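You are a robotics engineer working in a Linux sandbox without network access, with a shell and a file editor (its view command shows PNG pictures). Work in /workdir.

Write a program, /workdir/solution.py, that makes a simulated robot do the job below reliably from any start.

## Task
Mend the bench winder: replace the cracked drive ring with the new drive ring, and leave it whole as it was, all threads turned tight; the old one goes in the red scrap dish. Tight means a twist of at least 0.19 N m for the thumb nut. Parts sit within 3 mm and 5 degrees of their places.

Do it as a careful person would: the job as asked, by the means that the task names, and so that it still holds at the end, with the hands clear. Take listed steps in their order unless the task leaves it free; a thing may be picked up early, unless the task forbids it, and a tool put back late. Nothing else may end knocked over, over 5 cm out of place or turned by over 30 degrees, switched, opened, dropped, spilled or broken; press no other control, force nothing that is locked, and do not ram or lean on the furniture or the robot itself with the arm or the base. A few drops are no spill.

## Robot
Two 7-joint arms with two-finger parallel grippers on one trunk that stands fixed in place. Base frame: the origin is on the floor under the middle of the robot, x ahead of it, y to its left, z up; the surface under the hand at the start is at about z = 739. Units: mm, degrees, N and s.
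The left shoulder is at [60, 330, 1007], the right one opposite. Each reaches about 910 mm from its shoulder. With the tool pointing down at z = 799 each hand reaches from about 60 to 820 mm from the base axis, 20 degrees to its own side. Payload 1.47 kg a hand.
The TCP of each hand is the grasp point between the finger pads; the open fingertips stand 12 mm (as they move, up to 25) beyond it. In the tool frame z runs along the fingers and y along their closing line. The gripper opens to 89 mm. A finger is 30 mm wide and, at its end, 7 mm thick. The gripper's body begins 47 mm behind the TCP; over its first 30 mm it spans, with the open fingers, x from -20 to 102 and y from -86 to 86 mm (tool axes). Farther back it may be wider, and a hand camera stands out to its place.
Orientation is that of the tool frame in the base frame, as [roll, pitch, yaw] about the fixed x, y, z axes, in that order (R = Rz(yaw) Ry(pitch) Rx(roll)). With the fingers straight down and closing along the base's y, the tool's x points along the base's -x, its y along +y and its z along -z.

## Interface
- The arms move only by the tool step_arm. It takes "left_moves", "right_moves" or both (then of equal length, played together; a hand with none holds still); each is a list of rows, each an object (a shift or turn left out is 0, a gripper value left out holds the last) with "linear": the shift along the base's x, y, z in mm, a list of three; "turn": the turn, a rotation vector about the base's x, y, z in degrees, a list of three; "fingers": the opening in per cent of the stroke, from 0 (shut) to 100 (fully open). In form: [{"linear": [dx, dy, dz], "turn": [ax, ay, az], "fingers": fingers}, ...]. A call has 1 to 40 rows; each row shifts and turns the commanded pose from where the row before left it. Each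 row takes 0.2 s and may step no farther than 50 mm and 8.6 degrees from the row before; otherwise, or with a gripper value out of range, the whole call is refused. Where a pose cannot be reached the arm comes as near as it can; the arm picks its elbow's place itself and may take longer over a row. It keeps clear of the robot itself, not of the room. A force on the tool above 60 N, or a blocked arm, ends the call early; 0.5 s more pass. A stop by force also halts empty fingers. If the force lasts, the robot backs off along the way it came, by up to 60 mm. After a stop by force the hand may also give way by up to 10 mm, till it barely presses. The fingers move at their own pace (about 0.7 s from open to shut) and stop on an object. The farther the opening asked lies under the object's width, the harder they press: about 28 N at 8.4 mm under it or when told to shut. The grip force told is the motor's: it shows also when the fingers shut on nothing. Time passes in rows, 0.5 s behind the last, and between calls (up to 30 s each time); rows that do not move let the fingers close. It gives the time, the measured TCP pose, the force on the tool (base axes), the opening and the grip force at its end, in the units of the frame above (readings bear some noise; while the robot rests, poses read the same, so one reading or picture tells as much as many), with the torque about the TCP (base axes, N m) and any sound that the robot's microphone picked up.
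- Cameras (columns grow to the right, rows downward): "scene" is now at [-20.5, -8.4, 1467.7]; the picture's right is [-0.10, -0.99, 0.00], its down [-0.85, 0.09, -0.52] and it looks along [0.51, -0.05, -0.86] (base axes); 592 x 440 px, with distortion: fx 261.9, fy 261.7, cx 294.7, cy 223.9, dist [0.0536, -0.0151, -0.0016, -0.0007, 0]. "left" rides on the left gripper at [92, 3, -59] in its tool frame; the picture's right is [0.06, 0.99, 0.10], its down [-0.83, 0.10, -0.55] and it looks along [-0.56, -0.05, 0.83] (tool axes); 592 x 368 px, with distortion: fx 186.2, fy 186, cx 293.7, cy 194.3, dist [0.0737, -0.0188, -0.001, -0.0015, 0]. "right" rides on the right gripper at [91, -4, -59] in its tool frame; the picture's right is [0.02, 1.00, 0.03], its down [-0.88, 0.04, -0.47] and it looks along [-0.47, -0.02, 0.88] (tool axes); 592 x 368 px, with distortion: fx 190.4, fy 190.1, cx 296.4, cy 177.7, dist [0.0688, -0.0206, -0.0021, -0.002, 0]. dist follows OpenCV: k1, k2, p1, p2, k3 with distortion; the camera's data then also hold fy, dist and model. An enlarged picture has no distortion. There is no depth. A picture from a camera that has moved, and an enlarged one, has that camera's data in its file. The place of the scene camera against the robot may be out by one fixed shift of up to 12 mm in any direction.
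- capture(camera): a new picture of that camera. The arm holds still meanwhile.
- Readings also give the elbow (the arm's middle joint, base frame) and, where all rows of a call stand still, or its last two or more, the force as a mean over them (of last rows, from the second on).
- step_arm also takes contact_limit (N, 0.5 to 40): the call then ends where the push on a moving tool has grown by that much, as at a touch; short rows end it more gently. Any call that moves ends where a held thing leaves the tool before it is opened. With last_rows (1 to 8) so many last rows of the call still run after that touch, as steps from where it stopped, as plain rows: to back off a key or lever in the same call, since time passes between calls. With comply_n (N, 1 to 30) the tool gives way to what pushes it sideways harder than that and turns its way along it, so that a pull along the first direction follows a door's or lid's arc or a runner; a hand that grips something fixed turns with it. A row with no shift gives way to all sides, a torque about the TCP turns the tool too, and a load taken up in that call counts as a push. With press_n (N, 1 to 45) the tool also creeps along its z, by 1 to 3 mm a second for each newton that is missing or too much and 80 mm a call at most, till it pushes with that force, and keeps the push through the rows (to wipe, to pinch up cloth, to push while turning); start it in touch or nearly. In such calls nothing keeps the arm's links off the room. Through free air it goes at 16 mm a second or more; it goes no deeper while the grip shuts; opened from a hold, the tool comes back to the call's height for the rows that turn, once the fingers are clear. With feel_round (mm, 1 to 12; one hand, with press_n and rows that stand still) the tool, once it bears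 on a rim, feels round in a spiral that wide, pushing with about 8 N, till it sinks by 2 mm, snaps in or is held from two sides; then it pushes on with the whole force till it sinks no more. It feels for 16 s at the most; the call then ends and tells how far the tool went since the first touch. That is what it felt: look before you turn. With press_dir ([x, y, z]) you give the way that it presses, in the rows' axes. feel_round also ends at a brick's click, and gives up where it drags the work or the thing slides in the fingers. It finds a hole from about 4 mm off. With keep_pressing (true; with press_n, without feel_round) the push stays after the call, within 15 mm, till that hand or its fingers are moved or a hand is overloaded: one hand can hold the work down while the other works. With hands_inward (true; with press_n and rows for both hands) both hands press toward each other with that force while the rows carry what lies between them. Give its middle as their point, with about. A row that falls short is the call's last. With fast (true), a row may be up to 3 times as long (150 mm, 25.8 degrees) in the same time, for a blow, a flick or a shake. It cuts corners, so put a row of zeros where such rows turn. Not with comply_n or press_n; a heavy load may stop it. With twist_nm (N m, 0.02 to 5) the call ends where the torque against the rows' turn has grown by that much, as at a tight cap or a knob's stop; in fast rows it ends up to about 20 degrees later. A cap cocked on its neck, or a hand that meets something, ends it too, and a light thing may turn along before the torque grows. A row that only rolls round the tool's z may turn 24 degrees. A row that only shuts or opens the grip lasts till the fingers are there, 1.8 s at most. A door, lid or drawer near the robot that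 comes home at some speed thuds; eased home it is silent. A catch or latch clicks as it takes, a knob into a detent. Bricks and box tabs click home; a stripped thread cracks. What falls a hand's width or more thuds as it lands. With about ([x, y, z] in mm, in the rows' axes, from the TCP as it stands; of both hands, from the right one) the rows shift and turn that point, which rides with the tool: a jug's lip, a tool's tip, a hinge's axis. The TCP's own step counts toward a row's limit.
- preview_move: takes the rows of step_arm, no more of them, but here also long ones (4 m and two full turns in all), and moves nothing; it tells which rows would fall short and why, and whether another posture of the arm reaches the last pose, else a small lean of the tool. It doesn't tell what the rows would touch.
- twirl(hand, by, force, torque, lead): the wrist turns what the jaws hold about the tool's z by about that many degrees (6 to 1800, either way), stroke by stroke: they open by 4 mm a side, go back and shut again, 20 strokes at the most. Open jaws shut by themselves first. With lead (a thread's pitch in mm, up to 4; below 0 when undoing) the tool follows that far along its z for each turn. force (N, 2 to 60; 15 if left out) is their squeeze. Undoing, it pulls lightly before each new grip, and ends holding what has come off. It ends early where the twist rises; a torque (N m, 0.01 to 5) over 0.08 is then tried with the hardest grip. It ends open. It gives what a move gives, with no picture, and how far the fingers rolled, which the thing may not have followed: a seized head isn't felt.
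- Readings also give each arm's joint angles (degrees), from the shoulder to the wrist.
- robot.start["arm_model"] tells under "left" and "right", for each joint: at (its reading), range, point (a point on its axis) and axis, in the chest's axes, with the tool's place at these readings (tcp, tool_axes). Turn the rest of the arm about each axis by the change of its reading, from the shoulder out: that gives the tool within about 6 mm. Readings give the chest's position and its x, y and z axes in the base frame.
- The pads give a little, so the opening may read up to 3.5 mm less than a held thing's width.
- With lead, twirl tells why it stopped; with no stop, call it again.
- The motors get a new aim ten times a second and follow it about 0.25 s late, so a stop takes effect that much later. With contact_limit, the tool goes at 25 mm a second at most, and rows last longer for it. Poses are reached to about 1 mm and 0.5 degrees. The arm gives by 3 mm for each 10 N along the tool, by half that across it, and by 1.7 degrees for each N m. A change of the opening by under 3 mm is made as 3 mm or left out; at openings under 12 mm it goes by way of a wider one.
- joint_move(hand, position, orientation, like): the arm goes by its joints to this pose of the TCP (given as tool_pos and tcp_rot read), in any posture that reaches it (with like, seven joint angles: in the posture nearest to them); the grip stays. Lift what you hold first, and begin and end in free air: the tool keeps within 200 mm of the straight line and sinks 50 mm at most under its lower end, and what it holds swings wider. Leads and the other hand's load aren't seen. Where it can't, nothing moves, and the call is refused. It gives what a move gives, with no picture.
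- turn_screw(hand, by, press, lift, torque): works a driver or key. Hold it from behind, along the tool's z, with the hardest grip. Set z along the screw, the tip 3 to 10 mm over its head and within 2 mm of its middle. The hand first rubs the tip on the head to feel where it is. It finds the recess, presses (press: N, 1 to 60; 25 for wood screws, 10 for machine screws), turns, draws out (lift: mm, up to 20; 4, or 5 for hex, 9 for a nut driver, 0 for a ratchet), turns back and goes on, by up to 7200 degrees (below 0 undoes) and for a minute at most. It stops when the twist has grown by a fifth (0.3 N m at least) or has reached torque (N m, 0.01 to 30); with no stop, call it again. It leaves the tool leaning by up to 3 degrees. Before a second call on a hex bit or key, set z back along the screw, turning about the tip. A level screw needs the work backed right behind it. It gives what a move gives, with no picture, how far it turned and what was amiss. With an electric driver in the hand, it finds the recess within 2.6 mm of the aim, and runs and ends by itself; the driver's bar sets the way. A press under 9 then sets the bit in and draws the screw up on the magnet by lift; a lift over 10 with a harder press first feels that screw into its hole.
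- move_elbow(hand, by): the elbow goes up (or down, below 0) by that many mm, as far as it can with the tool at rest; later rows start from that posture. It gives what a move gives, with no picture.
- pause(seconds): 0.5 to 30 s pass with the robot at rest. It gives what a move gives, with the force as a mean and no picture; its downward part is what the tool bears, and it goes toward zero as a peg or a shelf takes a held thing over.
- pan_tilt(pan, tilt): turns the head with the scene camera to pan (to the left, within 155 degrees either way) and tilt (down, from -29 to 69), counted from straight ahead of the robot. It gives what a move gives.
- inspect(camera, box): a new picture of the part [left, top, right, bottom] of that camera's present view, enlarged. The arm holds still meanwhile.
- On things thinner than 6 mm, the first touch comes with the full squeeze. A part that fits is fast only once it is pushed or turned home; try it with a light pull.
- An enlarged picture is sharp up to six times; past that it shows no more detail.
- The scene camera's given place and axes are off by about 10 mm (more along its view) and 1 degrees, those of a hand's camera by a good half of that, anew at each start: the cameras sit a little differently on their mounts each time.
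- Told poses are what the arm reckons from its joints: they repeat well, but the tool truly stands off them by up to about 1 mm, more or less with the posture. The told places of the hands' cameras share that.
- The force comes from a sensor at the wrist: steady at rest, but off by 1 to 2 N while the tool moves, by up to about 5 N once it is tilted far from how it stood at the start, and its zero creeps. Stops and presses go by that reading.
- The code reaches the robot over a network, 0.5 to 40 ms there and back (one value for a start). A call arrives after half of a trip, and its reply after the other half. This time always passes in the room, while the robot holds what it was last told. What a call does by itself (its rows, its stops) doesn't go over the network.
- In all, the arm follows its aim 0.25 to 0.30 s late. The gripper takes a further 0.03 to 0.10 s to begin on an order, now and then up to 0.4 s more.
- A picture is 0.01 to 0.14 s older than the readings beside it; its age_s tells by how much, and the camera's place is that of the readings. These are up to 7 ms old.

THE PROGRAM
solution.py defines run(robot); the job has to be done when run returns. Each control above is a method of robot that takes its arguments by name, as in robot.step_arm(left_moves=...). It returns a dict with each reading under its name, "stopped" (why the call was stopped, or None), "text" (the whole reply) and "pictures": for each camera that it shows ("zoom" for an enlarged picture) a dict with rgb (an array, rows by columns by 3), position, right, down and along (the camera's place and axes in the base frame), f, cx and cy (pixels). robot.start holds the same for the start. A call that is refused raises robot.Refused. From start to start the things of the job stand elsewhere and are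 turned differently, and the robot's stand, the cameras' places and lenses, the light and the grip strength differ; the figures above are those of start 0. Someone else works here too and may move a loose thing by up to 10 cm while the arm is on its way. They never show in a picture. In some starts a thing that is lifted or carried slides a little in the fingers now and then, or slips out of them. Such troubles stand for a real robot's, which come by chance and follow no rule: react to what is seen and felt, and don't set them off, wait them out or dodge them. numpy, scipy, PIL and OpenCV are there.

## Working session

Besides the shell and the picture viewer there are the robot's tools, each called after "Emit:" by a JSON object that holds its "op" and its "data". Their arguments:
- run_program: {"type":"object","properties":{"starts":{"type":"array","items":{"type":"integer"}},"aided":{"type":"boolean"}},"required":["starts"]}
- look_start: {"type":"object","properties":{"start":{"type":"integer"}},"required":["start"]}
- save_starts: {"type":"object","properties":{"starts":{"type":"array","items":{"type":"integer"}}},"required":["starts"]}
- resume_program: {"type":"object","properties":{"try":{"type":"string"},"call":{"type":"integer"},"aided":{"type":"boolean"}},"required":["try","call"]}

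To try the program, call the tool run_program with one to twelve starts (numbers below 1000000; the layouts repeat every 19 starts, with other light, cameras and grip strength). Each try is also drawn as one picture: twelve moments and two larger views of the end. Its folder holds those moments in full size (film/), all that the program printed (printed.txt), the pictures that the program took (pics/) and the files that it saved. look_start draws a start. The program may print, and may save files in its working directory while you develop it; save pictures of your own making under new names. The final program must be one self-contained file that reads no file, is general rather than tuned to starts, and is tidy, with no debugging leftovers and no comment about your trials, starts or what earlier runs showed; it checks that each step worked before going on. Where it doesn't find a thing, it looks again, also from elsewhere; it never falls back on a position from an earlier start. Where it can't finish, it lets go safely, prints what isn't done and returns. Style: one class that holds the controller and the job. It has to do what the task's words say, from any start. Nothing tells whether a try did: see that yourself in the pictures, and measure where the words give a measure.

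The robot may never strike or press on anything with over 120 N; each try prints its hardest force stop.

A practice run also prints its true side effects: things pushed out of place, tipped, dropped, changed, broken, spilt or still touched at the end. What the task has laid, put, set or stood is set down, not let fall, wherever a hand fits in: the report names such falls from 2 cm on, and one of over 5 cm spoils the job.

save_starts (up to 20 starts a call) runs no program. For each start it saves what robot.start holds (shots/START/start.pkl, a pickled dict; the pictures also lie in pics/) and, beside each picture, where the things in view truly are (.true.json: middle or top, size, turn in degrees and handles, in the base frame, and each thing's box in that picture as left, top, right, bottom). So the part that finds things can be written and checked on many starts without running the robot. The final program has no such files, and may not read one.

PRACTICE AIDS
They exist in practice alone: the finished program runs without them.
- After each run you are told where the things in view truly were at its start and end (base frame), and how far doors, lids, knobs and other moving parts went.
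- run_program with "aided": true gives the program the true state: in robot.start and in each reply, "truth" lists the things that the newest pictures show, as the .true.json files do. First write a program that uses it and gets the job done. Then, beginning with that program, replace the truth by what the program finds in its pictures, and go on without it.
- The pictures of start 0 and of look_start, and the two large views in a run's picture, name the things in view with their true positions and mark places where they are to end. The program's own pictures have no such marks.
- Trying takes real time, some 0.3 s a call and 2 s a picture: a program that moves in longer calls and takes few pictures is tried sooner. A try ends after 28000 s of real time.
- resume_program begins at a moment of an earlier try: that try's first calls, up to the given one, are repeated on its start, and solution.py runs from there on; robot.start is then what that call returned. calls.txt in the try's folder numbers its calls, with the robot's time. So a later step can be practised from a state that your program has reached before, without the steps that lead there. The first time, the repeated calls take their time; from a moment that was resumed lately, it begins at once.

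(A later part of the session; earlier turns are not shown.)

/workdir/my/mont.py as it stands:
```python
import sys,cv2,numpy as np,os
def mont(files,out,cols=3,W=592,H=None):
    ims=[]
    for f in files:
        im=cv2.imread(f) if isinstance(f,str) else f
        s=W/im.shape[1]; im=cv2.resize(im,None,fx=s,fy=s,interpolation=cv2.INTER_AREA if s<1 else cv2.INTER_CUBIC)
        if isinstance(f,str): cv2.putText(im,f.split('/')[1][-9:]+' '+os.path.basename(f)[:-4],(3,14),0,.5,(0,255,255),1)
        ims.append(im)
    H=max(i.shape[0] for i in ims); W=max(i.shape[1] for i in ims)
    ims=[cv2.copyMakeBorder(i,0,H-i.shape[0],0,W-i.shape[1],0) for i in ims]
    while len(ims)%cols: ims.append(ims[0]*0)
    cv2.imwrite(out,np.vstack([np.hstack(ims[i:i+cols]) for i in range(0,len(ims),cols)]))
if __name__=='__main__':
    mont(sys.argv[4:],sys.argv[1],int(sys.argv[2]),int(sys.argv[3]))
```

```bash
cd /workdir && cat my/main.py | sed -n 520,1090p
```

```text
    def size(self, part, name):
        return PARTS[part][name] * self.scale

    def seat(self, part):
        return np.r_[self.spindle, self.table + self.size(part, "seat")]

    def from_winder(self, points):
        return self.spindle + self.scale * turned(points, self.heading)

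    def winder_distance(self, points, box):
        return self.scale * box_distance(turned(points[..., :2] - self.spindle, -self.heading) / self.scale, box)

    def dish_box(self):
        _, long, short, _ = self.dish
        return -short / 2, short / 2, -long / 2, long / 2

    def dish_distance(self, points):
        return box_distance(turned(points[..., :2] - self.dish[0], -self.dish[3]), self.dish_box())

    def on_spindle(self, point):
        return np.linalg.norm(point[:2] - self.spindle) < 3

    def find_winder(self):
        """Find the winder by its green plate and the nut on it, and calibrate the nearer hand there."""
        for x, y in ((520, 40), (520, -250), (520, 300)):
            middle = np.array([x, y, self.table + PLATE_HEIGHT])
            view = self.scene_view(middle, 330)
            image, grid = plan(view, middle, 400, 2.0)
            seen = in_view(view, grid)
            redness = tones(cv2.GaussianBlur(image, (0, 0), 1.0))[..., 1]
            tried = []
            for depth in (0.3, 0.2, 0.42, 0.12):
                green = np.uint8(seen & (redness < np.median(redness[seen]) - depth))
                green = cv2.morphologyEx(green, cv2.MORPH_OPEN, np.ones((2, 2)))
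                plates = [r for r in rectangles(green, grid) if 125 < r[1] < 185 and 68 < r[2] < 112]
                for centre, _, _, heading in sorted(plates, key=lambda plate: plate[0][0]):
                    if any(np.linalg.norm(centre - other) < 20 for other in tried):
                        continue
                    tried.append(centre)
                    if self.try_winder(view, centre, heading):
                        return
        raise RuntimeError("the winder's thumb nut was not found")

    def try_winder(self, view, centre, heading):
        """Check a green plate of the scene view with a hand camera."""
        top = np.r_[centre, self.table + PARTS[NUT]["seat"]]
        image, grid = plan(view, top, 70, 1.0)
        yellowness = cv2.GaussianBlur(tones(image)[..., 2], (0, 0), 7.0)
        if yellowness.max() < np.median(yellowness) + 0.3:
            return False
        guess = grid.reshape(-1, 3)[yellowness.argmax()]
        for _, face, _ in find_circles(view, guess, (4.0, 13.2), 10, (0.93, 1.0, 1.07), 0.7)[:1]:
            guess = face
        self.hand = min(SIDE, key=lambda hand: max(np.linalg.norm(guess[:2] - self.arms[hand]["shoulder"]),
                                                   REACH - 30))
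        if not self.calibrate_on_nut(guess):
            self.scale = 1.0
            self.park()
            return False
        nut = self.seat(NUT)
        self.scene_shift = nut - at_height(view, guess, nut[2])
        self.heading = heading if turned(guess[:2] - centre, -heading)[1] > 0 else heading + 180
        self.places = {part: self.seat(part) for part in (NUT, COLLAR, OLD_RING)}
        return True

    def see_dish(self, view, near, reach):
        """Note the red dish if the view shows it whole: what is red both at its rim's and its foot's height."""
        red = True
        for height in (0.0, DISH_HEIGHT):
            image, grid = plan(view, np.r_[near[:2], self.table + height], reach, 1.5)
            seen = in_view(view, grid)
            if not seen.any():
                return False
            redness = tones(cv2.GaussianBlur(image, (0, 0), 1.0))[..., 1]
            usual = np.median(redness[seen])
            most = cv2.blur(np.where(seen, redness, usual), (30, 30)).max()
            mask = np.uint8(seen & (redness > usual + max(0.25, 0.45 * (most - usual))))
            mask = cv2.morphologyEx(mask, cv2.MORPH_OPEN, np.ones((3, 3)))
            border = cv2.dilate(np.uint8(~seen), np.ones((3, 3)))
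            filled = np.zeros_like(mask)
            for contour in cv2.findContours(mask, cv2.RETR_EXTERNAL, cv2.CHAIN_APPROX_NONE)[0]:
                if border[contour[:, 0, 1], contour[:, 0, 0]].sum() < 15:
                    cv2.fillConvexPoly(filled, cv2.convexHull(contour), 1)
            red = red & (filled > 0)
        for found in rectangles(red, grid):
            if 85 < found[1] < 145 and 65 < found[2] < 120:
                self.dish = found
                return True
        return False

    def views_round(self, point):
        """Wide views for a search, with the middle of each: over a point, round it, then by the head."""
        for shift in ((0, 0), (-110, 0), (0, 170), (0, -170), (-170, 170), (-170, -170)):
            middle = np.r_[point[:2] + shift, self.table]
            self.travel(middle, z=self.travel_height + (0 if self.held else 50))
            yield self.hand_view(middle, 150), middle
        if not self.held:
            self.park()
            for shift in ((0, 0), (0, 300), (0, -300), (-200, 0)):
                middle = np.r_[self.spindle + shift, self.table]
                yield self.scene_view(middle, 200), middle

    def find_dish(self):
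        near = self.dish[0] if self.dish else self.from_winder([-30, -200])
        if not any(self.see_dish(view, middle, 260) for view, middle in self.views_round(near)):
            raise RuntimeError("the red scrap dish was not found")

    def looks_like(self, view, part, centre):
        """Whether the colours round a face's centre are those of this part."""
        face, tyre, ground = (band_tone(view, centre, a * self.scale, b * self.scale)
                              for a, b in ((7, 10.5), (15, 18.5), (27, 36)))
        if part == NUT:
            return face[2] > ground[2] + 0.4 and tyre[0] > ground[0] - 0.35
        if part == COLLAR:
            return face[2] < ground[2] + 0.4
        whole = np.median(tones(view["rgb"][::8, ::8]).reshape(-1, 3), 0)
        reddish = tyre[1] > min(whole[1], face[1]) + 0.05
        return face[0] > tyre[0] - 0.2 and reddish == (part == OLD_RING)

    def floor_at(self, point):
        """Height of what a loose part at this point would lie on."""
        if self.winder_distance(point, BODY) < 0:
            return self.table + PLATE_HEIGHT * self.scale
        return self.table + (DISH_FLOOR if self.dish and self.dish_distance(point) < 0 else 0.0)

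    def candidates(self, view, part, middle):
        """Where a wide view seems to show a part lying, best first."""
        shape, found = PARTS[part], []
        others = [place[:2] for name, place in self.places.items() if name != part]
        taken = np.array(others + [self.from_winder(post[:2]) for post in POSTS])
        for centre, floor, reach in ((middle[:2], 0.0, 260), (self.from_winder([15, -30]), PLATE_HEIGHT, 110)):
            z = self.table + (floor + shape["height"]) * self.scale
            for score, point, _ in find_circles(view, np.r_[centre, z], (shape["bore"] - 0.4, *shape["rims"]),
                                                reach, self.scale * np.array([0.98, 1.03]), 0.8):
                if (score > 0.22 and abs(self.floor_at(point) + self.size(part, "height") - z) < 8
                        and np.linalg.norm(taken - point[:2], axis=1).min() > 14
                        and self.looks_like(view, part, point)):
                    found.append((score, at_height(view, point, self.floor_at(point) + self.size(part, "height"))))
        return [point for _, point in sorted(found, key=lambda item: -item[0])[:2]]

    def search(self, part):
        near = self.places.get(part, self.from_winder([0, 160]))
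        for view, middle in self.views_round(near):
            yield from self.candidates(view, part, middle)

    def see_on_spindle(self, part):
        """Centre of a part's top face if it is on the spindle, at whatever height."""
        seat, rim, cell, half = self.seat(part), PARTS[part]["rims"][0] * self.scale, 0.25, 60.0
        view = self.hand_view(seat + 6 * UP, 32)
        image, grid = plan(view, seat, half, cell)
        field, spokes = edge_field(image) * in_view(view, grid), circle(1.0)

        def score(rise):
            points = at_height(view, seat + rise * UP + rim * spokes @ LEVEL, seat[2])
            i, j = np.clip(np.rint((points - seat + half)[:, :2] / cell), 0, len(field) - 1).astype(int).T
            return (field[i, j] * (spokes @ [1, -1j]) ** 2).real.mean()

        highest = (SPINDLE_HEIGHT + PARTS[part]["height"] - PARTS[part]["seat"]) * self.scale + 1
        rise = max(np.arange(-3.0, highest, 0.25), key=score)
        centre, radius, share = fit_rim(view, seat + rise * UP, rim, -1.0)
        ray = centre - view["position"]
        stretch = (self.spindle - view["position"][:2]) @ ray[:2] / (ray[:2] @ ray[:2])
        point = view["position"] + stretch * ray
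        if share > 0.45 and abs(radius * stretch / rim - 1) < 0.045 and self.on_spindle(point):
            return np.r_[self.spindle, point[2]]
        return None

    def see_lying(self, part, guess, reach):
        """Centre of a part's top face if it lies flat near a guess."""
        view = self.hand_view(guess, reach + 24)
        face = self.see_face(view, part, guess, reach)
        if face is None or abs(face[1] / self.scale - 1) > 0.05:
            return None
        moved = np.linalg.norm(face[0] - guess) > 6
        return None if moved and not self.looks_like(view, part, face[0]) else face[0]

    def see(self, part, guess, reach=15):
        return self.see_on_spindle(part) if self.on_spindle(guess) else self.see_lying(part, guess, reach)

    def locate(self, part):
        """Find a part, first where it was last seen; the open hand ends over it."""
        def guesses():
            if part in self.places:
                yield self.places[part]
            yield from self.search(part)

        for guess in guesses():
            yaw = self.grip_yaw(part, guess)
            for turn in (0, 40):
                self.travel(guess, yaw + turn * np.sign(self.middle_yaw(guess) - yaw),
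                            opening=self.size(part, "width") + 14)
                point = self.see(part, guess)
                if point is not None:
                    self.places[part] = point
                    return point
        raise RuntimeError(f"the {part} was not found")

    def obstacles(self, but):
        """Points on the top edges of all that is known to stand on the bench, save one part."""
        def raised(points, z):
            return np.c_[points, np.full(len(points), z)]

        edges = [raised(self.from_winder(outline(box)), self.table + height * self.scale)
                 for box, height in ((BODY, PLATE_HEIGHT), (LUGS, 8.0))]
        edges += [raised(self.from_winder(circle(radius, 16) + (x, y)), self.table + height * self.scale)
                  for x, y, radius, height in POSTS]
        edges += [raised(place[:2] + circle(self.size(part, "width") / 2, 24), place[2])
                  for part, place in self.places.items() if part != but]
        if self.dish:
            wall = np.array(self.dish_box()) + [4, -4, 4, -4]
            edges.append(raised(self.dish[0] + turned(outline(wall), self.dish[3]), self.table + DISH_HEIGHT))
        return np.vstack(edges)

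    def grip_yaw(self, part, top):
        """The yaw that leaves the hand most room round a part whose top face is centred at top."""
        points = self.obstacles(part) - top + (self.size(part, "height") - 2) * UP
        points = points[np.linalg.norm(points[:, :2], axis=1) > 6]
        half = self.size(part, "width") / 2 + 7
        hand = ((0, (-15, 15, -half - 8, half + 8)), (16, (-15, 15, -half - 15, half + 15)),
                (40, (-18, 18, -half - 42, half + 42)), (66, (-104, 22, -half - 42, half + 42)))

        def merit(yaw):
            local = turned(points, -yaw)
            room = min(box_distance(local[local[:, 2] > above], box).min(initial=10.0) for above, box in hand)
            return room - 0.02 * abs(yaw)

        middle = self.middle_yaw(top)
        return max((yaw for yaw in middle + np.arange(-158, 159, 4) if abs(wrapped(yaw)) <= 115), key=merit)

    def free_spot(self, part, hands):
        """Carry the held part over a bare piece of table that these hands reach; returns that point."""
        steps = np.arange(-260.0, 261.0, 5.0)
        spots = np.stack(np.meshgrid(steps[steps < 40], steps), -1).reshape(-1, 2) + self.spindle
        spots = spots[[all(self.reaches(spot, hand, 25) for hand in hands) for spot in spots]]
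        room = np.minimum(self.winder_distance(spots, BODY), self.winder_distance(spots, LUGS))
        room = np.minimum(room, self.dish_distance(spots) - 10)
        for name, place in self.places.items():
            if name != part:
                room = np.minimum(room, np.linalg.norm(spots - place[:2], axis=1) - 30)
        spots = spots[room > 46]
        spots = np.c_[spots, np.full(len(spots), self.table)]
        spots = spots[np.argsort(np.linalg.norm(spots[:, :2] - self.from_winder([-30, -15]), axis=1))]
        for _ in range(4):
            if not len(spots):
                break
            self.travel(spots[0])
            view = self.hand_view(spots[0], 90)
            image, grid = plan(view, spots[0], 130, 1.0)
            busy = grid[(np.abs(squared_gradient(image, 1.5)) > 0.075 ** 2) | ~in_view(view, grid)]
            near = np.linalg.norm(spots - spots[0], axis=1) < 60
            for spot in spots[near]:
                if (np.linalg.norm(busy - spot, axis=1) < 40).sum() < 12:
                    return spot
            spots = spots[~near]
        raise RuntimeError(f"no free place was found for the {part}")

    # -------------------------------------------------------- handling parts

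    def grips(self, part):
        return abs(self.read("finger_gap") - self.size(part, "width")) < 3 and self.read("finger_force") > 4

    def shut_on(self, part):
        self.fingers(self.size(part, "width") - 10)
        return self.grips(part)

    def grip_height(self, part, top):
        """TCP height at which the fingertips end just over the lower face of a part with this top."""
        return top - self.size(part, "height") + 2 + fingertip(self.size(part, "width"))

    def held_top(self):
        return self.read("tool_pos") + turned(self.hold, self.yaw)

    def height_for(self, bottom):
        """TCP height that brings the held part's lower face to this height."""
        return bottom + self.size(self.held, "height") - self.hold[2]

    def let_go(self):
        """Open the fingers, note where the part should now be, and rise."""
        part, top = self.held, self.held_top()
        if not self.on_spindle(top):
            top[2] = self.floor_at(top) + self.size(part, "height")
        self.places[part], self.held = top, None
        self.fingers(self.size(part, "width") + 10)
        self.move(z=max(self.aim[2], self.travel_height), pace=20)

    def pick(self, part):
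        """From over a part: go down round it, look once more, grip it and lift it."""
        top = self.places[part]
        self.travel(top, self.grip_yaw(part, top), opening=self.size(part, "width") + 14)
        self.move(z=min(self.aim[2], top[2] + 38), pace=20)
        for _ in range(2):
            if not self.on_spindle(top):
                top = self.see_lying(part, top, 8)
                if top is None:
                    return False
                self.places[part] = top
            if np.linalg.norm(top[:2] - self.aim[:2]) > 0.5:
                self.move(top, pace=5)
            depth = self.grip_height(part, top[2])
            if self.aim[2] > depth + 1 and not self.creep(depth, 5.0, 4.0) and self.aim[2] > depth + 3:
                return False
        if not self.shut_on(part):
            self.fingers(self.size(part, "width") + 14)
            return False
        self.held, self.hold = part, turned(top - self.read("tool_pos"), -self.yaw) * [1, 0, 1]
        if self.on_spindle(top):
            self.draw_off()
        self.move(z=self.travel_height, pace=15)
        if not self.grips(part):
            self.let_go()
        return self.held is not None

    def draw_off(self):
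        """Slide the held part up and off the spindle, easing it with small turns where it sticks."""
        clear = self.height_for(self.table + SPINDLE_HEIGHT * self.scale + 3)
        for limit, turn in ((10, 8), (20, -8), (30, 8), (40, -8)):
            if self.creep(clear, limit, 3.0) or not self.grips(self.held):
                return
            self.move(self.read("tool_pos"), yaw=self.yaw + turn * SIDE[self.hand], free=False)
        raise RuntimeError(f"the {self.held} does not come off the spindle")

    def check_hold(self):
        """Measure how the part now sits in the fingers.  Returns its tilt, or None if its face isn't seen."""
        part, guess = self.held, self.held_top()
        view = self.hand_view(guess, 28)
        face = self.see_face(view, part, guess, 12, 0.1)
        if face is None:
            return None
        if np.linalg.norm(face[0] - guess) < 1.2 and abs(face[1] / self.scale - 1) < 0.02:
            top = face[0]
        else:
            top = view["position"] + (face[0] - view["position"]) * self.scale / face[1]
        self.hold = turned(top - self.read("tool_pos"), -self.yaw)
        return 0.0

    def set_down(self, spot):
        """Lower the held part till it stands on what lies at spot, and let go."""
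        part = self.held
        yaw = self.grip_yaw(part, spot + self.size(part, "height") * UP)
        self.travel(spot[:2] - turned(self.hold, yaw)[:2], yaw)
        if self.grips(part):
            self.move(z=self.height_for(self.table + DISH_HEIGHT + 12), pace=20)
        if self.grips(part) and self.creep(self.height_for(spot[2] + 10), 4.0, 5.0):
            self.creep(self.height_for(spot[2] - 6), 3.0)
        miss = self.read("tool_pos")[2] - self.height_for(spot[2])
        if self.grips(part) and not -5 < miss < 10:
            self.move(z=self.travel_height, pace=20)
            return False
        self.let_go()
        return True

    def put_on_table(self, hands=None):
        part = self.held
        if not any(self.set_down(self.free_spot(part, hands or [self.hand])) for _ in range(3)):
            raise RuntimeError(f"the {part} could not be set down")

    def put_in_dish(self):
        for _ in range(3):
            self.find_dish()
            if not self.reaches(self.dish[0]):
                return self.put_on_table(list(SIDE))
            if self.set_down(np.r_[self.dish[0], self.table + DISH_FLOOR]):
                return
        raise RuntimeError("the cracked ring could not be set down in the dish")

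    def slide_on(self, top):
        """Put the held part over the spindle and down till its top face is at most at height top."""
        part = self.held
        yaw = self.middle_yaw(self.spindle) + 135 if part == NUT else self.grip_yaw(part, self.seat(part))
        tip = self.table + SPINDLE_HEIGHT * self.scale
        self.travel(self.spindle, yaw)
        for gap in (10, 3):
            if not self.grips(part) or self.check_hold() is None:
                return False
            self.move(self.spindle, self.height_for(tip + gap), pivot=self.hold, pace=5)
        goal = self.height_for(top - self.size(part, "height"))
        self.creep(goal - 3, 4.0)
        for force, width in ((6, 2), (8, 3), (12, 4), (20, 2)):
            if not self.grips(part) or self.read("tool_pos")[2] < goal + 1.2:
                break
            self.move(free=False, press_n=force, feel_round=width)
        return self.grips(part) and self.read("tool_pos")[2] < goal + 1.2

    def put_on_spindle(self):
        part = self.held
        if self.slide_on(self.seat(part)[2]) or not self.grips(part):
            self.let_go()
        else:
            self.draw_off()
            self.put_on_table()

    def fetch(self, part, goal):
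        """Get a located part into a hand that reaches goal, by way of the table if it has to change hands."""
        place = self.places[part]
        able = [hand for hand in (self.hand, self.other_hand()) if self.reaches(place, hand, -8)]
        if not able:
            raise RuntimeError(f"the {part} is out of reach")
        direct = [hand for hand in able if self.reaches(goal, hand, -8)
                  and (self.arms[hand]["calibrated"] or not self.on_spindle(place))]
        hand = (direct or able)[0]
        if hand != self.hand:
            self.use(hand)
            if not self.arm["calibrated"]:
                self.calibrate_on_part(part)
            self.locate(part)
        if not self.pick(part):
            return False
        if not direct:
            self.put_on_table(list(SIDE))
        return self.held is not None

    def transfer(self, part, goal, put, arrived):
        """Move a part until it is seen where it belongs."""
        for _ in range(8):
            if arrived(self.locate(part)):
                return
            if self.fetch(part, goal()):
                put()
        if not arrived(self.locate(part)):
            raise RuntimeError(f"the {part} could not be brought to its place")

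    # --------------------------------------------------------------- the nut

    def take_nut_again(self, yaw, top):
        """Open, wind the wrist back to yaw and grip the nut, whose top face is at height top."""
        self.fingers(self.size(NUT, "width") + 11)
        self.move(yaw=yaw, spin=23, free=False)
        self.move(self.spindle, self.grip_height(NUT, top) + 0.7, pace=10)
        if not self.shut_on(NUT):
            raise RuntimeError("the thumb nut is not between the fingers")
        self.hold = np.array([0.0, 0.0, top - self.read("tool_pos")[2]])

    def nut_lifts(self):
        """A light pull: whether the gripped nut is free of the thread."""
        height = self.aim[2]
        if self.creep(height + 3.5, 5.0, 1.0) and self.read("tool_pos")[2] > height + 2.5:
            return True
        self.move(z=height, free=False)
        return False

    def undo_nut(self):
        """Turn the nut off by half turns, trying it with a light pull, and lay it on the table."""
        middle, top = self.middle_yaw(self.spindle), self.places[NUT][2]
        self.travel(self.spindle, middle - 135)
        for stroke in range(26):
            self.take_nut_again(middle - 135, top)
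            self.move(z=self.aim[2] + PITCH / 2, yaw=middle + 45, spin=20 if stroke else 8, free=False)
            top += PITCH / 2
            self.places[NUT] = np.r_[self.spindle, top]
            if stroke >= 7 and self.nut_lifts():
                self.held = NUT
                self.draw_off()
                self.put_on_table()
                return
        raise RuntimeError("the thumb nut does not come off")

    def start_nut(self):
        """Set the held nut on the spindle and turn it, pressing lightly, till the thread holds it."""
        middle = self.middle_yaw(self.spindle)
        tip = self.table + SPINDLE_HEIGHT * self.scale
        if self.slide_on(tip + self.size(NUT, "height") - 3.5):
            for _ in range(3):
                self.move(yaw=middle - 135, spin=12, pivot=self.hold, free=False, press_n=3, twist_nm=0.2)
                if not self.nut_lifts():
                    break
                self.creep(self.aim[2] - 6, 3.0)
                self.take_nut_again(middle + 135, self.held_top()[2])
            self.let_go()
        elif self.grips(NUT):
            self.draw_off()
            self.put_on_table()
        else:
            self.let_go()

    def twist(self):
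        """Mean torque on the tool about the vertical, at rest."""
        self.step([{"linear": [0, 0, 0]}] * 3)
        return self.read("moment")[2]

    def tighten_nut(self):
        """Run the nut down, then turn it on slowly till the wrist feels enough twist."""
        middle, top = self.middle_yaw(self.spindle), self.locate(NUT)[2]
        first, last, seat = middle + 45, middle - 135, self.seat(NUT)[2]
        for _ in range(24):
            self.take_nut_again(first, top)
            ran = self.move(z=self.aim[2] - PITCH / 2, yaw=last, spin=20 if top > seat + 2 else 8, free=False,
                            twist_nm=0.12)
            top = max(seat, top - PITCH * (first - self.yaw) / 360)
            if not ran and top < seat + 1.5:
                break
        for _ in range(4):
            self.fingers(self.size(NUT, "width") + 11)
            idle = self.twist()
            self.take_nut_again(middle - 45, seat)
            while self.yaw > last:
                felt = self.twist() - idle
                if felt >= TWIST_ENOUGH:
                    self.fingers(self.size(NUT, "width") + 14)
                    self.places[NUT] = self.seat(NUT)
                    return
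                self.move(yaw=self.yaw - 30, spin=1.0, free=False, twist_nm=max(0.04, TWIST_WANTED - felt))
        raise RuntimeError("the thumb nut does not get tight")

    # --------------------------------------------------------------- the job

    def survey(self):
        for self.hand in SIDE:
            self.unwind_wrist()
            self.park()
        self.find_winder()
        self.worker = self.hand
        self.locate(NEW_RING)
        self.find_dish()

    def remove(self, part):
        self.transfer(part, lambda: self.spindle, self.put_on_table,
                      lambda top: self.winder_distance(top, BODY) > 0)

    def remove_nut(self):
        self.undo_nut()
        self.remove(NUT)

    def scrap_old_ring(self):
        self.transfer(OLD_RING, lambda: self.dish[0], self.put_in_dish, lambda top: self.dish_distance(top) < -15)
        self.use(self.worker)

    def fit(self, part):
        self.transfer(part, lambda: self.spindle, self.put_on_spindle,
                      lambda top: self.on_spindle(top) and top[2] < self.seat(part)[2] + 1.5)

    def refit_nut(self):
        self.transfer(NUT, lambda: self.spindle, self.start_nut,
                      lambda top: self.on_spindle(top) and top[2] < self.seat(NUT)[2] + 8.5 * self.scale)
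        self.tighten_nut()
        if self.locate(NUT)[2] > self.seat(NUT)[2] + 1.5:
            raise RuntimeError("the thumb nut is tight but not down on the collar")

    def withdraw(self):
        """Set down whatever is held, open the hand and take it clear."""
        if self.held and self.grips(self.held):
            self.creep(self.height_for(self.table - 3), 4.0, 5.0)
        self.held = None
        self.fingers(max(self.read("finger_gap") + 10, 45))
        self.park()

    def run(self):
        steps = [
            ("find the winder, the new ring and the dish", self.survey),
            ("take off the thumb nut", self.remove_nut),
            ("take off the clamp collar", lambda: self.remove(COLLAR)),
            ("put the cracked ring in the scrap dish", self.scrap_old_ring),
            ("fit the new ring", lambda: self.fit(NEW_RING)),
            ("refit the clamp collar", lambda: self.fit(COLLAR)),
            ("refit and tighten the thumb nut", self.refit_nut),
        ]
        try:
            while steps:
                steps[0][1]()
                steps.pop(0)
            print("The winder is mended.")
        except (RuntimeError, self.robot.Refused) as trouble:
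            print(f"Stopped: {trouble}. Not done: {'; '.join(name for name, _ in steps)}.")
        self.withdraw()


def run(robot):
    WinderMender(robot).run()
```

```bash
cd /workdir && cat my/dbg.py; cat my/lib.py; cat my/ed.py; cat my/build.sh
```

```text
# ======================= development wrapper =======================
import pickle, time, traceback, inspect as _insp
np.set_printoptions(precision=2, suppress=True, linewidth=250)
def _f(v):
    if isinstance(v, dict): return '<view>' if 'rgb' in v else str({k: _f(x) for k, x in v.items()})
    if isinstance(v, (list, tuple)): return '(' + ','.join(_f(x) for x in v[:6]) + ')' if len(str(len(v))) < 3 and not (v and isinstance(v[0], tuple) and isinstance(v[0][0], dict)) else '[%d]' % len(v)
    if isinstance(v, (float, np.floating)): return '%.3f' % v if abs(v) < 2 else '%.1f' % v
    if callable(v): return 'fn'
    return ' '.join(str(v).split())
def instrument(robot):
    log = open('log.txt', 'w'); st = {'d': 0, 'n': 0, 'T': {}, 'views': [], 'new': {}}
    def say(*a): print('  ' * st['d'] + ' '.join(map(str, a)), file=log, flush=True)
    class Proxy:
        start = robot.start; Refused = robot.Refused
        def __getattr__(s, name):
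            def call(**k):
                st['n'] += 1
                r = getattr(robot, name)(**k)
                if r.get('pictures'):
                    st['new'] = {t['name']: t for t in r.get('truth', [])}; st['T'].update(st['new'])
                if name in ('step_arm', 'joint_move', 'twirl'):
                    h = m.hand
                    skip = ('time_s', 'left_', 'right_', 'chest', 'head pan', 'left joints allow', 'right joints allow')
                    extra = [l[:130].replace('the force on the tool changed by as much as was asked', 'CONTACT').split('; the commanded')[0] for l in r['text'].split('\n') if not l.startswith(skip)]
                    say('.#%d' % st['n'], 't', r['time_s'], h[0], *r[h + '_tool_pos'], '|', *r[h + '_tcp_rot'], 'F', *r[h + '_ft_force'], 'Mz', r[h + '_moment'][2], 'gap', r[h + '_finger_gap'], r[h + '_finger_force'], 'q7', round(r[h + '_joint angles'][6]), *['%s=%s' % (a, _f(b)) for a, b in k.items() if 'moves' not in a], *extra)
                return r
            return call
    m = WinderMender(Proxy())
    quiet = 'describe_arm read rotation step fingers reaches middle_yaw easy_yaw move creep travel other_hand corrected enlarge size seat from_winder winder_distance dish_box dish_distance on_spindle floor_at obstacles grips grip_height held_top height_for run hand_view see shut_on grip_yaw hand_room'.split()
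    def wrap(name, fn):
        def w(*a, **k):
            leaf = name in ('see_face', 'looks_like', 'fit_camera', 'see_dish', 'hand_picture', 'see_pose')
            if not leaf: say('>' + name, *[_f(x) for x in a])
            st['d'] += 1
            try: r = fn(*a, **k)
            finally: st['d'] -= 1
            if name in ('hand_picture', 'scene_view'):
                v = m.corrected(r) if name == 'hand_picture' else r
                st['views'].append(dict(view=dict(v, rgb=cv2.imencode('.png', v['rgb'])[1]), n=st['n'], args=a, by=[f.function for f in _insp.stack()[1:9] if f.function != 'w'], T=dict(st['new']), held=m.held, hold=np.copy(m.hold), tcp=m.read('tool_pos'), yaw=m.yaw, scale=m.scale, table=m.table, spindle=m.spindle, heading=m.heading, places=dict(m.places), dish=m.dish))
                say('pic', len(st['views']) - 1)
                return r
            x = ''
            part = m.held if name == 'check_hold' else next((p for p in a if isinstance(p, str) and p in PARTS), None)
            if name in ('check_hold', 'see_lying', 'see_on_spindle') and part in st['new']:
                t = st['new'][part]; x = 'TRUE %s top %.1f tilt %s' % (t['centre'][:2], (t['centre'][2] + sum(t['foot_top_z'])) / 3 + m.size(part, 'height') / 2, t['tilt'])
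            if name == 'check_hold': x += ' hold %s top %s' % (_f(m.hold), _f(m.held_top()))
            if name == 'see_dish': x = _f(m.dish)
            if name == 'try_winder': x = 'spindle %s table %.1f scale %.3f heading %.1f err %s' % (_f(m.spindle), m.table, m.scale, m.heading, _f(m.arm['mount error']))
            if r is not None or x or name.startswith('see'): say('<' + name, *([_f(p) for p in a[1:3]] if name == 'looks_like' else []), _f(r), x)
            return r
        return w
    for name, fn in vars(WinderMender).items():
        if callable(fn) and not name.startswith('_') and name not in quiet and not _insp.isgeneratorfunction(fn):
            setattr(m, name, wrap(name, getattr(m, name)))
    m.say = say; m.st = st
    return m
def run(robot):
    m = instrument(robot); t = time.process_time()
    try: script(m)
    finally:
        pickle.dump(m.st['views'], open('views.pkl', 'wb')); m.say('cpu', time.process_time() - t)
def script(m):
    m.run()
import sys,pickle,glob; sys.path.insert(0,'/workdir/my')
from main import *
from mont import mont
np.set_printoptions(precision=2,suppress=True,linewidth=220)
def views(run):
    V=pickle.load(open(glob.glob(f'/workdir/runs/{run}/views.pkl')[0],'rb'))
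    for v in V: v['view']['rgb']=cv2.imdecode(v['view']['rgb'],1)
    return V
def bgr(v,txt=''):
    im=np.ascontiguousarray(v['view']['rgb'][:,:,::-1]); cv2.putText(im,txt,(4,22),0,.8,(0,255,255),2); return im
def top(view,c,half,n=400):
    im,_=plan(view,np.array(c,float),half,2*half/n); return np.ascontiguousarray(np.clip(im[::-1,::-1,::-1],0,255).astype(np.uint8))
def mender(v):
    m=WinderMender.__new__(WinderMender)
    for k in 'scale table spindle heading dish held hold'.split(): setattr(m,k,v[k])
    m.places=dict(v['places']); m.hand_view=lambda *a:v['view']; return m
if __name__=='__main__':
    ims=[]
    for a in sys.argv[3:]:
        run,idx=a.split(':'); V=views(run)
        ims+=[bgr(V[int(i)],f'{run} {i}') for i in idx.split(',')]
    mont(ims,'/workdir/my/a.png',int(sys.argv[1]),int(sys.argv[2]))
import re
P='/workdir/my/main.py'
def load(): return open(P).read()
def sub(old,new,cnt=1):
    s=load(); assert s.count(old)>=1,('missing',old); assert cnt!=1 or s.count(old)==1,('many',old); open(P,'w').write(s.replace(old,new))
def span(s,name):
    m=re.search(r'^( *)def %s\('%name,s,re.M); assert m,name
    ind=len(m.group(1)); lines=s[m.start():].split('\n'); n=1
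    while n<len(lines) and (not lines[n].strip() or len(lines[n])-len(lines[n].lstrip())>ind): n+=1
    while not lines[n-1].strip(): n-=1
    return m.start(),m.start()+len('\n'.join(lines[:n]))+1
def put(code,after=None):
    """replace the def of the same name, or insert after another def"""
    code=code.strip('\n')+'\n'; s=load(); name=re.search(r'def (\w+)',code).group(1)
    if after:
        a,b=span(s,after); s=s[:b]+('\n' if code[0]==' ' else '\n\n')+code+s[b:]
    else:
        a,b=span(s,name); s=s[:a]+code+s[b:]
    open(P,'w').write(s)
def drop(name):
    s=load(); a,b=span(s,name); top=s[a]!=' '; open(P,'w').write(s[:a-(2 if top else 1)]+s[b:])
#!/bin/bash
cd /workdir; cat my/main.py my/dbg.py "$@" > solution.py; python3 -c "import runpy; runpy.run_path('solution.py')"; date
```

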